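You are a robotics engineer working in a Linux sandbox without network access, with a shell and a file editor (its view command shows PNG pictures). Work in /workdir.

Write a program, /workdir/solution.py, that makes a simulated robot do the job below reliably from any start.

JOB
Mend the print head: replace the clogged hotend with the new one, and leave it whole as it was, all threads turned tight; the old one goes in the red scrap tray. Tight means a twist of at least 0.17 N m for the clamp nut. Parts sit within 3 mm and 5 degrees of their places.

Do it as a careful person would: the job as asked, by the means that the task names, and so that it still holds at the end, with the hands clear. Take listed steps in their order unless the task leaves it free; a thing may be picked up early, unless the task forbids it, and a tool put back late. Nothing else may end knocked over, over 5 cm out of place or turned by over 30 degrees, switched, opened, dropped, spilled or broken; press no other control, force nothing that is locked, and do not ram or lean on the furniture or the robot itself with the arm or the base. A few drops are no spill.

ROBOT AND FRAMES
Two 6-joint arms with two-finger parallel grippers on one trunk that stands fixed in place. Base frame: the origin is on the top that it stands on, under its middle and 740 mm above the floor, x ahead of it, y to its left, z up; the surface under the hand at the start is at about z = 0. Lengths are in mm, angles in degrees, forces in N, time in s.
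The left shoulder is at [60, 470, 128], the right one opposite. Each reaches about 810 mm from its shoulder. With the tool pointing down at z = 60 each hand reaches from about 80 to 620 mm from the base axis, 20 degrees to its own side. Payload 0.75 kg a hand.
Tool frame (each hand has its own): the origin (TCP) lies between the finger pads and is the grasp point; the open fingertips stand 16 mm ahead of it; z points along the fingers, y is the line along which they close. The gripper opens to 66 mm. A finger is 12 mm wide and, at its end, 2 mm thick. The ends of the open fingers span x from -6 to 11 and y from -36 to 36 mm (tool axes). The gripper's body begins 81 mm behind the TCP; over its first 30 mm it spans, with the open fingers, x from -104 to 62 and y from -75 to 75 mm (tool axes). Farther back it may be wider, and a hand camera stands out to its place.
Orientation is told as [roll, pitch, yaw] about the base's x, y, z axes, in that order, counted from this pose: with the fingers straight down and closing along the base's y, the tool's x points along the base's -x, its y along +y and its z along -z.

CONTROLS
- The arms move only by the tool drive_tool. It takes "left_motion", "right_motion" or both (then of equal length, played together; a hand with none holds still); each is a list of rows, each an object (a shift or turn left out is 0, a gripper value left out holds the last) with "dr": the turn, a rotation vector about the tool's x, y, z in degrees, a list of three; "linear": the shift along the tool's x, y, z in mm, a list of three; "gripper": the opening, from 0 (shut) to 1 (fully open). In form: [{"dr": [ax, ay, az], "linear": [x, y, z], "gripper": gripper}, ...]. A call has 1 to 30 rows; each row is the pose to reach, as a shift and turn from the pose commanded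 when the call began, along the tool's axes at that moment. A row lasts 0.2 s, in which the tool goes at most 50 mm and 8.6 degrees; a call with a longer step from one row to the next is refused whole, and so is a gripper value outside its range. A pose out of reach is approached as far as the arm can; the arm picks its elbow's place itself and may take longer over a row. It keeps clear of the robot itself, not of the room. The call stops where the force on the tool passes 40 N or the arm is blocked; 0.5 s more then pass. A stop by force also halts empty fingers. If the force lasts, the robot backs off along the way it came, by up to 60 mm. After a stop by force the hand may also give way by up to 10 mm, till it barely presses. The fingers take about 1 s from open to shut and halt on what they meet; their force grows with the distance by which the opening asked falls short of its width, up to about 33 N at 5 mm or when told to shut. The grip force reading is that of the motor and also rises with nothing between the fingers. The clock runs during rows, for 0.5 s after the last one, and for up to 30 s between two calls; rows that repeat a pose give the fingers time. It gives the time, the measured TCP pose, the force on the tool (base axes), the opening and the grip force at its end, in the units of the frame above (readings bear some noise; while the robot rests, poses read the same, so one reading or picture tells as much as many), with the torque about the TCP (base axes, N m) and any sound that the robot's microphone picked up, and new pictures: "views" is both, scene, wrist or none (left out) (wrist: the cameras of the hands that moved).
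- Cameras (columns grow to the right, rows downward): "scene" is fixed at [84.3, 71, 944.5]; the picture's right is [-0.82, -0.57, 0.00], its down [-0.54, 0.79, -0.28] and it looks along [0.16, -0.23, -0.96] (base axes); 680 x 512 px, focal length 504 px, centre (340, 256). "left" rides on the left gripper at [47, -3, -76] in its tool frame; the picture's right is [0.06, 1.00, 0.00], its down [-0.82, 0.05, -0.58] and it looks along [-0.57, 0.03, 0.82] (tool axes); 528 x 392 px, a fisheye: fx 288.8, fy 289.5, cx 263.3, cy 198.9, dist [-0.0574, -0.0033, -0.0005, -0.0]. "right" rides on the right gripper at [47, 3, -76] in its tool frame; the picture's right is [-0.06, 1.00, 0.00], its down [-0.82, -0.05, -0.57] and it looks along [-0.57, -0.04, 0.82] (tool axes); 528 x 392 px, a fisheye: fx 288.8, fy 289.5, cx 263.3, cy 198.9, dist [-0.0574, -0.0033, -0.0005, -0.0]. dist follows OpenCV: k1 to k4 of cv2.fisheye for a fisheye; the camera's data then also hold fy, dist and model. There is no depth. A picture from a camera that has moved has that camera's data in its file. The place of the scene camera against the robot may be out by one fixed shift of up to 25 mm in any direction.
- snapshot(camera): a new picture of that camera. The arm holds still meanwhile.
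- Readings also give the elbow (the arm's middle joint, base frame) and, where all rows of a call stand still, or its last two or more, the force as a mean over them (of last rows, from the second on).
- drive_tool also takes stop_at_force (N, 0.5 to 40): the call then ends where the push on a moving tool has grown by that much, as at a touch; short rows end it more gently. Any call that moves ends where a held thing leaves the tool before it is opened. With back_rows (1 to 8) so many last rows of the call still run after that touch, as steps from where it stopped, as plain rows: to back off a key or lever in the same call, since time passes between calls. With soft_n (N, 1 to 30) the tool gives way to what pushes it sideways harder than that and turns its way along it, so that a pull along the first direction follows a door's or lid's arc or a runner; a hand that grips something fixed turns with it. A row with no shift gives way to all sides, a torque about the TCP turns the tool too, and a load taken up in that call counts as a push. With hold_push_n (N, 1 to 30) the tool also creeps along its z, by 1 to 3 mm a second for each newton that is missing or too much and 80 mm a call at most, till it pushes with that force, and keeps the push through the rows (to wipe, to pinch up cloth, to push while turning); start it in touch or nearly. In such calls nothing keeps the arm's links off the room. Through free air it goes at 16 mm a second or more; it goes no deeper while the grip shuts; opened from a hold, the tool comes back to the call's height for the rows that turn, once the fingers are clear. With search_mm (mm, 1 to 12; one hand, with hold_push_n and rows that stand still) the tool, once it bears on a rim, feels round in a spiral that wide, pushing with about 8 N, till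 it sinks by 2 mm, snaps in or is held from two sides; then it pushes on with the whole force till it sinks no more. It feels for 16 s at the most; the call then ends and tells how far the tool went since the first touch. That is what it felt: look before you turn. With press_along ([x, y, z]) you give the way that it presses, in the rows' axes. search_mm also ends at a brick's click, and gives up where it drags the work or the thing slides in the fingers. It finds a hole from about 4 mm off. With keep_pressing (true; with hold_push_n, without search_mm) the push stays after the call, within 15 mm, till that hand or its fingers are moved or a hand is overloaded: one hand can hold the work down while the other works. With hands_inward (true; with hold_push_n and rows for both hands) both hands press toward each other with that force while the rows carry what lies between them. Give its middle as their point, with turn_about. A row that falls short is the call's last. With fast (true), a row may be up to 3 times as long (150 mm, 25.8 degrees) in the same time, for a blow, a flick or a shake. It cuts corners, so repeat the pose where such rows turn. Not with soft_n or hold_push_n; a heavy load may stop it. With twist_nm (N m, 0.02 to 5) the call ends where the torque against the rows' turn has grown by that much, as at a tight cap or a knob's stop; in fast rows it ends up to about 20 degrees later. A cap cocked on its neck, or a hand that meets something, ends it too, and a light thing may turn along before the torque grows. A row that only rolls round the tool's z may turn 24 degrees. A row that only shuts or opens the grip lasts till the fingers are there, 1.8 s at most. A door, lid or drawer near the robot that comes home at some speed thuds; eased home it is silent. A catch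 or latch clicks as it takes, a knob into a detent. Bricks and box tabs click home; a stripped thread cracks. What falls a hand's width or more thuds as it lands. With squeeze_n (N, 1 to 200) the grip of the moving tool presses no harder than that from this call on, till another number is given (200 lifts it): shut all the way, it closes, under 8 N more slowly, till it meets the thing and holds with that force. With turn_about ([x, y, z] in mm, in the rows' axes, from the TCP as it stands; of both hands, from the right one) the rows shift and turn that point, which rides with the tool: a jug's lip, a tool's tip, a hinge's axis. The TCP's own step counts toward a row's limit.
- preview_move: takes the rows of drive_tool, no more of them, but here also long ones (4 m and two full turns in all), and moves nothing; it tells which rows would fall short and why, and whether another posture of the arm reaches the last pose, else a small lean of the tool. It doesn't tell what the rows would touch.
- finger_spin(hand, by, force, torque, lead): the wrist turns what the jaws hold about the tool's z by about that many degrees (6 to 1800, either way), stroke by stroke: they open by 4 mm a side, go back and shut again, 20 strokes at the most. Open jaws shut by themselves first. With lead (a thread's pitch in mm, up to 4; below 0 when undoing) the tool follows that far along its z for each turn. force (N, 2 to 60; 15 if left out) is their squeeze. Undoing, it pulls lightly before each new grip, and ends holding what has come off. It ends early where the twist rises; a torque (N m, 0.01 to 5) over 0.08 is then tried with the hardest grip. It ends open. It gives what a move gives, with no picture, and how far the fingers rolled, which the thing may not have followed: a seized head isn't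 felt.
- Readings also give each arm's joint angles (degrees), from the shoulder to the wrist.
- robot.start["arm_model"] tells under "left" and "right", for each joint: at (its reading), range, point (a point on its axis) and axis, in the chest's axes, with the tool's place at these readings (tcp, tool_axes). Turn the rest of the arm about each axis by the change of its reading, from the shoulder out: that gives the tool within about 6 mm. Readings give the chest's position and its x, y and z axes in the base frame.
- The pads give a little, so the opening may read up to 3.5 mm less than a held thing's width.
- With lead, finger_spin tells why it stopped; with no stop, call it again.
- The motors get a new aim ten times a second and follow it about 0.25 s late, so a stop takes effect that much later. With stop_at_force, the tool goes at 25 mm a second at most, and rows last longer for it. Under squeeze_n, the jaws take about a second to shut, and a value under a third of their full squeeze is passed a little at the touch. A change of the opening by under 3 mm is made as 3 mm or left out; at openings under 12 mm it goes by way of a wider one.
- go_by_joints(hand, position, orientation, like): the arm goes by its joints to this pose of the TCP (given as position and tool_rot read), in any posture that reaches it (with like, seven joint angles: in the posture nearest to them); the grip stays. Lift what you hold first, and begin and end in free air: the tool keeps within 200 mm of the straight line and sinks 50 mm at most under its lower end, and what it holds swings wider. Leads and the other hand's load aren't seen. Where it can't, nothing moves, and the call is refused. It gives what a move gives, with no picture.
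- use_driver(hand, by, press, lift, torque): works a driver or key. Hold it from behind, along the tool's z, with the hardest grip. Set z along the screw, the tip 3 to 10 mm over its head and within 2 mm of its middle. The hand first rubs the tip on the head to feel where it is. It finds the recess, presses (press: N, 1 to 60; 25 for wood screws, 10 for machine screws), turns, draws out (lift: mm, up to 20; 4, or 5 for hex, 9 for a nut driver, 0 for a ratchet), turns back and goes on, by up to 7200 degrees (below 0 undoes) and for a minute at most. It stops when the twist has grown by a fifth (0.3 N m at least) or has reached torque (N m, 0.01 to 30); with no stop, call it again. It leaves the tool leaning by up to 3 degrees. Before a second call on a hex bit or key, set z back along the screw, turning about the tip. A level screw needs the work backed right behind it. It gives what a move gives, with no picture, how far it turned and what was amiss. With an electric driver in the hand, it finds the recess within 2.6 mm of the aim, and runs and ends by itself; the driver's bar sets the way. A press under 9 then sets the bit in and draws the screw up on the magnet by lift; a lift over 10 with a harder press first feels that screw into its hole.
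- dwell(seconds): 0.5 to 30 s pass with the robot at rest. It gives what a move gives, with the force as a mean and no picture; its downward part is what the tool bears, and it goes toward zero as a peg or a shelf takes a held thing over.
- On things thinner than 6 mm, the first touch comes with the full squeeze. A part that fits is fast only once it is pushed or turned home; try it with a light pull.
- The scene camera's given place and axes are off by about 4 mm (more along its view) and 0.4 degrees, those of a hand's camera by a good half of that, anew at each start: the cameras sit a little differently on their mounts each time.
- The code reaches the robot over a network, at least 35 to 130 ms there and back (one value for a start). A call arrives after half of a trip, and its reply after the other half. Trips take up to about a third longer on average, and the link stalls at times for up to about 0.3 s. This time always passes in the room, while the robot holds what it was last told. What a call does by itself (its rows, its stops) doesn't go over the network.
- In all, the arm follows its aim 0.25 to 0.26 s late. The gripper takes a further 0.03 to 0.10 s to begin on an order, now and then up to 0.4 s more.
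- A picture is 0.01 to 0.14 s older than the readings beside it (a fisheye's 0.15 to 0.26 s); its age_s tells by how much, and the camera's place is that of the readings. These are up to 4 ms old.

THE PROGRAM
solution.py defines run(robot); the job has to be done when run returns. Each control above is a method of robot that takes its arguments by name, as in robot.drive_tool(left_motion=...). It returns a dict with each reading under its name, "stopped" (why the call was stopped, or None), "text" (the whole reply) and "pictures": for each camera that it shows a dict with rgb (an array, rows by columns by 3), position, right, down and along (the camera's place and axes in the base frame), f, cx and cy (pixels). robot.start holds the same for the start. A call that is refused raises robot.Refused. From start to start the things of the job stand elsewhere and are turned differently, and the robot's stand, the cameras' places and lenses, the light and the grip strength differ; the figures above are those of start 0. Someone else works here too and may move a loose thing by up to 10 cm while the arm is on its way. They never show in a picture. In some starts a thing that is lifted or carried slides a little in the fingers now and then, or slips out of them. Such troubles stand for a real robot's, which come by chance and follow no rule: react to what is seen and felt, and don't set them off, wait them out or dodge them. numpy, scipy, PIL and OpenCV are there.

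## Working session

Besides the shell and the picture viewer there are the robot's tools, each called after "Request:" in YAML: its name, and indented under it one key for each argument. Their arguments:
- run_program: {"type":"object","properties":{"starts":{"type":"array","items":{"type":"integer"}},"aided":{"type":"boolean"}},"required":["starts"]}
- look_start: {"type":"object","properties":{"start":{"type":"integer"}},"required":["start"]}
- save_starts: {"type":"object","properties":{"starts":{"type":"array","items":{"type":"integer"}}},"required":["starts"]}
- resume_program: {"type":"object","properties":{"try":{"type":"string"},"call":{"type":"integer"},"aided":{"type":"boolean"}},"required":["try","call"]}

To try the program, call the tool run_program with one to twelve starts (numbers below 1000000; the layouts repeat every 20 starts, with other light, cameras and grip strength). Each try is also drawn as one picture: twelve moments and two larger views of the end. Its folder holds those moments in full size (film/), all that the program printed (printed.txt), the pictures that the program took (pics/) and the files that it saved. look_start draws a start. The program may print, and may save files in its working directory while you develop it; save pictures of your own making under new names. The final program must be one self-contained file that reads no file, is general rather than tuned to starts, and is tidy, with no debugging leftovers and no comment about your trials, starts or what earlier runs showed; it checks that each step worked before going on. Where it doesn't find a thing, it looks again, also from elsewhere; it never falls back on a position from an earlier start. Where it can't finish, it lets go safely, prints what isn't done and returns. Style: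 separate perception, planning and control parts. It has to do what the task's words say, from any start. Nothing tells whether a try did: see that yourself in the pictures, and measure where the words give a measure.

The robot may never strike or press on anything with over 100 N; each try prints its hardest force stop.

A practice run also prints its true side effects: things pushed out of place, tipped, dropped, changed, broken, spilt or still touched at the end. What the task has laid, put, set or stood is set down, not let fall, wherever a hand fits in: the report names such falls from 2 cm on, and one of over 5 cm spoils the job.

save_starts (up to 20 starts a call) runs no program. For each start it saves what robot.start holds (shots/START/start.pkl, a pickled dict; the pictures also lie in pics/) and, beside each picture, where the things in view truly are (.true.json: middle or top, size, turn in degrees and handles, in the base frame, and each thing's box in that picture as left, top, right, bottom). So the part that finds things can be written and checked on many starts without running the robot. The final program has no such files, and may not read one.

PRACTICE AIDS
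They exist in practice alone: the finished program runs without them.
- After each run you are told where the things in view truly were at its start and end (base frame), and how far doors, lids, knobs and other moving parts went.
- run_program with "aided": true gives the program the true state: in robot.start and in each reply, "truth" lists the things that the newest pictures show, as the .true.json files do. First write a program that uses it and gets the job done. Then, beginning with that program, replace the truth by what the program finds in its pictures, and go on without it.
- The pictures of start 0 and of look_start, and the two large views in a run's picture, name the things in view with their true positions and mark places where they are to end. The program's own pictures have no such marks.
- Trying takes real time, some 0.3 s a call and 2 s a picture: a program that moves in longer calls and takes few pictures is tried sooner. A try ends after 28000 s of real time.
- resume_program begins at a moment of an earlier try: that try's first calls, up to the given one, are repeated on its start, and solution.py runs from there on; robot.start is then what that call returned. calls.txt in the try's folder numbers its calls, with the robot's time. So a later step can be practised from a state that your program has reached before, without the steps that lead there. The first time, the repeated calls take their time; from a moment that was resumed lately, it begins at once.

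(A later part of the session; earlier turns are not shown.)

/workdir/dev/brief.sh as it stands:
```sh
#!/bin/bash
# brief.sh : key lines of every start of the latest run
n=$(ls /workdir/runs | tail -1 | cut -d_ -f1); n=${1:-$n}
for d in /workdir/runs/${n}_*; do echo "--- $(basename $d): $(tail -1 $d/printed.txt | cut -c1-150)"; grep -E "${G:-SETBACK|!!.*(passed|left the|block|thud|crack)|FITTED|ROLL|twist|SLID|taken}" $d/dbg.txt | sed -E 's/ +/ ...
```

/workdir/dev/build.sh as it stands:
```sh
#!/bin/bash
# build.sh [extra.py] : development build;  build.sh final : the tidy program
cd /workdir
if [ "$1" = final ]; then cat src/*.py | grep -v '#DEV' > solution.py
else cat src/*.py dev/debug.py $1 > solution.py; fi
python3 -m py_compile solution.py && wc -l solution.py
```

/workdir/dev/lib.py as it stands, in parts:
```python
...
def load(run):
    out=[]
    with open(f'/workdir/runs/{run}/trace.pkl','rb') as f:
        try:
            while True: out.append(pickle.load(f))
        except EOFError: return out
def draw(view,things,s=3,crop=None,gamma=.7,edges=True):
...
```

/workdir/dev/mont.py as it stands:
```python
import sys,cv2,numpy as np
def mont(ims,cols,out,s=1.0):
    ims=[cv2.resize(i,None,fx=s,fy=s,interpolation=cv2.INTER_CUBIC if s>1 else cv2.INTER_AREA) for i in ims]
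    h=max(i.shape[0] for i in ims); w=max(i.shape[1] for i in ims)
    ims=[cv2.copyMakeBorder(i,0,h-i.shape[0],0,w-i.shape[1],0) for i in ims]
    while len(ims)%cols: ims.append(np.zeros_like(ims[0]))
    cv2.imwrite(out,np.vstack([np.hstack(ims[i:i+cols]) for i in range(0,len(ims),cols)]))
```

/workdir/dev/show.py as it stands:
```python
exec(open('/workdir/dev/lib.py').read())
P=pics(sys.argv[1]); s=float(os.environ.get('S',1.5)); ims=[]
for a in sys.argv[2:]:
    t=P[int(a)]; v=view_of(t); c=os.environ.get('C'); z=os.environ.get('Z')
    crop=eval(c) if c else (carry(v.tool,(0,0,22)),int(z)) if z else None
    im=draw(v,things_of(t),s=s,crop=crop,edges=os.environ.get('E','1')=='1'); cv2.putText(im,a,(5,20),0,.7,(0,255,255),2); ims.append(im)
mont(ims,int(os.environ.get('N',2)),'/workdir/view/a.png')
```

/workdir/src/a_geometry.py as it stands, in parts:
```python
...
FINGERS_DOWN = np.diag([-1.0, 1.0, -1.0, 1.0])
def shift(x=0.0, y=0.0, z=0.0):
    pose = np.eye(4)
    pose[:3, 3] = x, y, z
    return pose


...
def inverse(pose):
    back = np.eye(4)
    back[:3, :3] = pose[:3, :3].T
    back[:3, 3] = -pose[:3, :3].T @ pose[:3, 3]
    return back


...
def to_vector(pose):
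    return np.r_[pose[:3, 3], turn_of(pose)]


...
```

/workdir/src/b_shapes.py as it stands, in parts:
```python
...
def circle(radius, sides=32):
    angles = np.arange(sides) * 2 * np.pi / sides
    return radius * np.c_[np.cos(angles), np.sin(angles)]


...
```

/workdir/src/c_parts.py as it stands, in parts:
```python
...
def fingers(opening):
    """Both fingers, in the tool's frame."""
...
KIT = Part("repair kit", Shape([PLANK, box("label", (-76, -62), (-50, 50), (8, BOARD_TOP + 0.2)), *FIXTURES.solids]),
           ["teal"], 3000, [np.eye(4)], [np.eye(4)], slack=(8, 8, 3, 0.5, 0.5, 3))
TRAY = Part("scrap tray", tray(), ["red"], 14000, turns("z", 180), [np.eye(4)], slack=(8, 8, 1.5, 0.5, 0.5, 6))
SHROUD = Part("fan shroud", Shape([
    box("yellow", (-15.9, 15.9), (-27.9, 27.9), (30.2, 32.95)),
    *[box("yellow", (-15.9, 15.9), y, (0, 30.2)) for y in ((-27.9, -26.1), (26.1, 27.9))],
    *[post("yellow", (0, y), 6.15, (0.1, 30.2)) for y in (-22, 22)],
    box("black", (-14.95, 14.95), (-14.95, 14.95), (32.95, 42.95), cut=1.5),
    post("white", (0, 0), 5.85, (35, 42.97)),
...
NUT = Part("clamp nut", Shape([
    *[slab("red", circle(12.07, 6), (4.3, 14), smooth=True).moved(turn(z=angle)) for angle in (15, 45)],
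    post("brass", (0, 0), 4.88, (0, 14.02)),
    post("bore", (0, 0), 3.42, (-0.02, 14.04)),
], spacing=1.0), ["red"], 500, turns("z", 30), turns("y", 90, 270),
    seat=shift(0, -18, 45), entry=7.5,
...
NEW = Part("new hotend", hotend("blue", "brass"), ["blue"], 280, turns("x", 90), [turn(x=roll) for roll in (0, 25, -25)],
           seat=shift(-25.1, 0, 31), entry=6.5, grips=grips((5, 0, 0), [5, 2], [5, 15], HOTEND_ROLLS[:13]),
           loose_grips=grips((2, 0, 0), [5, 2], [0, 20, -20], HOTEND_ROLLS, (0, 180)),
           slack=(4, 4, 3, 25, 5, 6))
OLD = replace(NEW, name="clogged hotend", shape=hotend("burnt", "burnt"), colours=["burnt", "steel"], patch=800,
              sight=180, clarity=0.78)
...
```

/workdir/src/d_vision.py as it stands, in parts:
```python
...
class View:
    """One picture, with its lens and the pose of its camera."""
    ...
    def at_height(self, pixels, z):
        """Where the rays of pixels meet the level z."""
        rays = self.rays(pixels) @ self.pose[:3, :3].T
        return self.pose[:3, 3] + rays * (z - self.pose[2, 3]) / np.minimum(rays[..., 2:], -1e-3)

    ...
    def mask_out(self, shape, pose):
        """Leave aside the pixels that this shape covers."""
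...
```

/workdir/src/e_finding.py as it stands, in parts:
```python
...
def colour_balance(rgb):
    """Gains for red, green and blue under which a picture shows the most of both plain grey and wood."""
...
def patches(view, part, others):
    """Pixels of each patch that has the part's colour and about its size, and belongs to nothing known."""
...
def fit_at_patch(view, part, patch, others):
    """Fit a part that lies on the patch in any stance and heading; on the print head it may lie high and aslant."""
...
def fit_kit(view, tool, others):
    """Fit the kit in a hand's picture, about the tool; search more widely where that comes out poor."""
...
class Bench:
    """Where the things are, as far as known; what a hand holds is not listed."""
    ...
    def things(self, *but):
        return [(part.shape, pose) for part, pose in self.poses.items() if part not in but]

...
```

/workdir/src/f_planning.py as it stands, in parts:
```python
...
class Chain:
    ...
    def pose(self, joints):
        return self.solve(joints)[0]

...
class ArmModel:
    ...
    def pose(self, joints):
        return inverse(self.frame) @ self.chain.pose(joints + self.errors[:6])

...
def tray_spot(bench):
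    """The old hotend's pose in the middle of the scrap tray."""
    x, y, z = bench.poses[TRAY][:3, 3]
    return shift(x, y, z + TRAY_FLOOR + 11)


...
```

Request:
run_program:
  starts: [322,452]

```text
start 322: the program ran to its end; ended at 781 s after 612 calls; force stops 0; side effects: none; picture: runs/036_start322/film.png
truly, at the start (base frame, mm): new hotend middle [266.0, 31.0, 20.0], turned 84.0 degrees; hotend clamp middle [290.0, -55.0, 38.0], turned -90.0 degrees; clamp nut middle [290.0, -73.0, 52.0], turned -90.0 degrees; fan shroud middle [259.0, -55.0, 37.0], turned -90.0 degrees; clogged hotend middle [265.0, -55.0, 31.0], turned -90.0 degrees; red scrap tray top [280.0, -245.0, 13.0], turned -90.0 degrees; print head carriage middle [297.0, -55.0, 30.0], turned -90.0 degrees; repair kit board middle [320.0, -55.0, 8.0], turned -90.0 degrees; red scrap tray middle [280.0, -245.0, 20.0], turned -90.0 degrees; yellow towel middle [375.0, 439.0, 25.0], its own corners [[405.0, 539.0, 8.0], [305.0, 458.0, 1.0], [349.0, 318.0, 3.0], [424.0, 486.0, 15.0]], 20% lying open; print head leaflet middle [594.0, -223.0, 133.0], turned -83.0 degrees
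truly, at the end (base frame, mm): new hotend middle [266.0, -53.0, 31.0], turned 89.0 degrees; hotend clamp middle [291.0, -53.0, 38.0], turned -91.0 degrees; clamp nut middle [291.0, -71.0, 52.0], turned 46.0 degrees; fan shroud middle [260.0, -53.0, 37.0], turned -90.0 degrees; clogged hotend middle [281.0, -244.0, 24.0], turned -90.0 degrees; red scrap tray top [281.0, -243.0, 13.0], turned -90.0 degrees; yellow towel middle [375.0, 439.0, 25.0], its own corners [[405.0, 539.0, 8.0], [305.0, 458.0, 1.0], [349.0, 318.0, 3.0], [424.0, 486.0, 15.0]], 20% lying open; red scrap tray middle [281.0, -243.0, 20.0], turned -90.0 degrees; print head leaflet middle [594.0, -223.0, 133.0], turned -83.0 degrees
The print head is mended.

start 452: the program ran to its end; ended at 863 s after 641 calls; force stops 0; side effects: none; picture: runs/036_start452/film.png
truly, at the start (base frame, mm): new hotend middle [198.0, 102.0, 11.0], turned -1.0 degrees; hotend clamp middle [290.0, -55.0, 38.0], turned -90.0 degrees; clamp nut middle [290.0, -73.0, 52.0], turned -90.0 degrees; fan shroud middle [259.0, -55.0, 37.0], turned -90.0 degrees; clogged hotend middle [265.0, -55.0, 31.0], turned -90.0 degrees; red scrap tray top [280.0, -245.0, 13.0], turned -90.0 degrees; print head carriage middle [297.0, -55.0, 30.0], turned -90.0 degrees; red scrap tray middle [280.0, -245.0, 20.0], turned -90.0 degrees; repair kit board middle [320.0, -55.0, 8.0], turned -90.0 degrees; print head leaflet middle [550.0, -257.0, 133.0], turned -90.0 degrees; yellow towel middle [375.0, 439.0, 25.0], its own corners [[405.0, 539.0, 8.0], [305.0, 458.0, 1.0], [349.0, 318.0, 3.0], [424.0, 486.0, 15.0]], 20% lying open
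truly, at the end (base frame, mm): new hotend middle [266.0, -51.0, 31.0], turned -106.0 degrees; hotend clamp middle [291.0, -52.0, 38.0], turned -90.0 degrees; clamp nut middle [291.0, -70.0, 52.0], turned 39.0 degrees; fan shroud middle [260.0, -52.0, 37.0], turned -90.0 degrees; clogged hotend middle [283.0, -245.0, 24.0], turned -90.0 degrees; red scrap tray top [281.0, -242.0, 13.0], turned -90.0 degrees; yellow towel middle [375.0, 439.0, 25.0], its own corners [[405.0, 539.0, 8.0], [305.0, 458.0, 1.0], [349.0, 318.0, 3.0], [424.0, 486.0, 15.0]], 20% lying open; red scrap tray middle [281.0, -242.0, 20.0], turned -90.0 degrees; print head leaflet middle [550.0, -257.0, 133.0], turned -90.0 degrees
The print head is mended.
```

```bash
cd /workdir; G='SETBACK|ROLL|FITTED new' dev/brief.sh 036; tail -n 2 runs/036_start452/calls.txt; n=$(grep "look right" runs/036_start452/dbg.txt | tail -1 | awk '{print $3}'); echo $n; S=2.2 N=3 C="((-30,0,31),130)" python3 dev/show.py 036_start452 $((n-6)) $((n-1)) $n; grep -n -A3 "TASK fit clamp nut" runs/035_start322/dbg.txt | head -3; grep "look right 5[0-9]\|look right 49" runs/035_start322/dbg.txt | cut -c1-50; awk '$2>505 && $2<535' runs/035_start322/calls.txt | tr '\n' ';'
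```

```text
--- 036_start322: The print head is mended.
FITTED new hotend [0.38 0.92 -0.51 -2.66 -0.69 -0.31]
ROLL 10.29 
ROLL 1.41 
ROLL 0.59 
--- 036_start452: The print head is mended.
FITTED new hotend [0.69 0.74 -1.05 1.8 -0.65 -0.52]
ROLL 8.69 
ROLL -0.17 
ROLL 1.10 
640 862.7 s drive_tool
641 862.8 s snapshot
89
329:== TASK fit clamp nut
330-reach clamp nut right [ -0.74 -81.38  29.01   0.89  -1.53   0.41] to [  0. -18.  64.   0.   0.   0.]
331-  look right 50 t 470.40 0.63 329.49 [ 0.69 -0.31  1.66 -0.12 -0.41  0.11]
  look right 49 t 466.70 0.62 354.74 [-0.65  0.3  
  look right 50 t 470.40 0.63 329.49 [ 0.69 -0.31 
  look right 53 t 511.90 0.50 323.42 [12.37  8.85 
  look right 54 t 517.10 0.59 397.77 [ 0.16  1.59 
  look right 55 t 520.10 0.48 99.02 [-0.29  0.33 -
  look right 56 t 524.30 no kit
  look right 57 t 532.20 0.41 116.40 [-0.74  3.26 
  look right 59 t 570.10 0.56 368.35 [ 9.13  7.08 
368 505.2 s snapshot;369 511.9 s drive_tool;370 512.0 s snapshot;371 515.9 s drive_tool;372 517.1 s drive_tool;373 517.1 s snapshot;374 520.1 s drive_tool;375 520.2 s snapshot;376 524.3 s drive_tool;377 524.4 s snapshot;378 532.2 s drive_tool;379 532.2 s snapshot;
```

View /workdir/view/a.png

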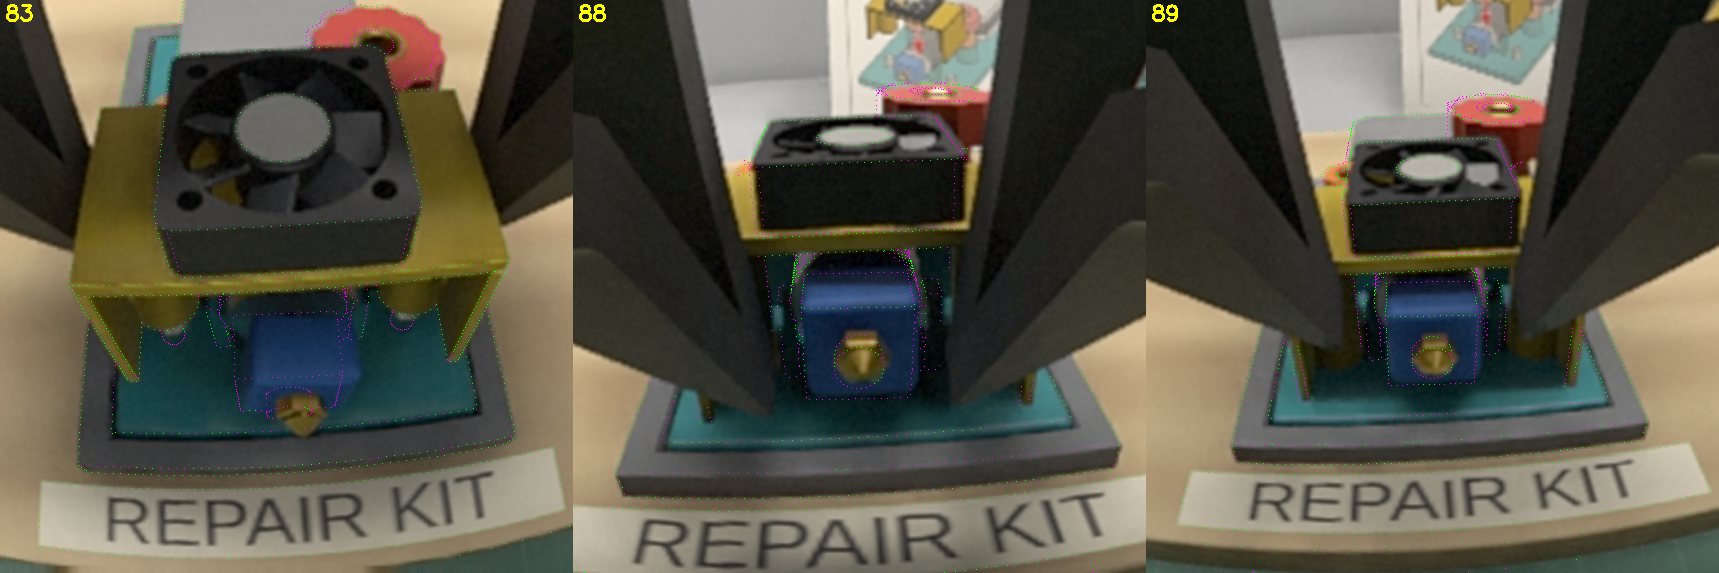

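```bash
cd /workdir && awk '$2>465 && $2<472' runs/035_start322/calls.txt | tr '\n' ';'; grep -A1 "^state" runs/036_start322/dbg.txt | grep -B1 "fit clamp nut"; cat > /tmp/x.py <<'EOF'
def run(robot):
    for x in robot.snapshot(camera='scene')['truth']:
        if x['name'] in ('new hotend', 'print head carriage'): print(x)
EOF
dev/build.sh /tmp/x.py
```

```text
361 466.7 s drive_tool;362 466.8 s snapshot;363 468.2 s drive_tool;364 470.4 s drive_tool;365 470.5 s snapshot;state 6 t 482.90
== TASK fit clamp nut
2025 solution.py
```

Request:
resume_program:
  try: "036_start452"
  call: 640
  aided: true

```text
start 452: the program ran to its end; ended at 863 s after 1 calls; force stops 0; side effects: none; picture: runs/037_start452/film.png
truly, at the start (base frame, mm): new hotend middle [198.0, 102.0, 11.0], turned -1.0 degrees; hotend clamp middle [290.0, -55.0, 38.0], turned -90.0 degrees; clamp nut middle [290.0, -73.0, 52.0], turned -90.0 degrees; fan shroud middle [259.0, -55.0, 37.0], turned -90.0 degrees; clogged hotend middle [265.0, -55.0, 31.0], turned -90.0 degrees; red scrap tray top [280.0, -245.0, 13.0], turned -90.0 degrees; print head carriage middle [297.0, -55.0, 30.0], turned -90.0 degrees; red scrap tray middle [280.0, -245.0, 20.0], turned -90.0 degrees; repair kit board middle [320.0, -55.0, 8.0], turned -90.0 degrees; print head leaflet middle [550.0, -257.0, 133.0], turned -90.0 degrees; yellow towel middle [375.0, 439.0, 25.0], its own corners [[405.0, 539.0, 8.0], [305.0, 458.0, 1.0], [349.0, 318.0, 3.0], [424.0, 486.0, 15.0]], 20% lying open
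truly, at the end (base frame, mm): new hotend middle [266.0, -51.0, 31.0], turned -106.0 degrees; hotend clamp middle [291.0, -52.0, 38.0], turned -90.0 degrees; clamp nut middle [291.0, -70.0, 52.0], turned 39.0 degrees; fan shroud middle [260.0, -52.0, 37.0], turned -90.0 degrees; clogged hotend middle [283.0, -245.0, 24.0], turned -90.0 degrees; red scrap tray top [281.0, -242.0, 13.0], turned -90.0 degrees; yellow towel middle [375.0, 439.0, 25.0], its own corners [[405.0, 539.0, 8.0], [305.0, 458.0, 1.0], [349.0, 318.0, 3.0], [424.0, 486.0, 15.0]], 20% lying open; red scrap tray middle [281.0, -242.0, 20.0], turned -90.0 degrees; print head leaflet middle [550.0, -257.0, 133.0], turned -90.0 degrees
{'name': 'new hotend', 'centre': [266.0, -51.0, 31.0], 'size': [22.0, 64.0, 22.0], 'yaw': -106.0, 'tilt': 90, 'foot_top_z': [20.0, 42.0]}
```

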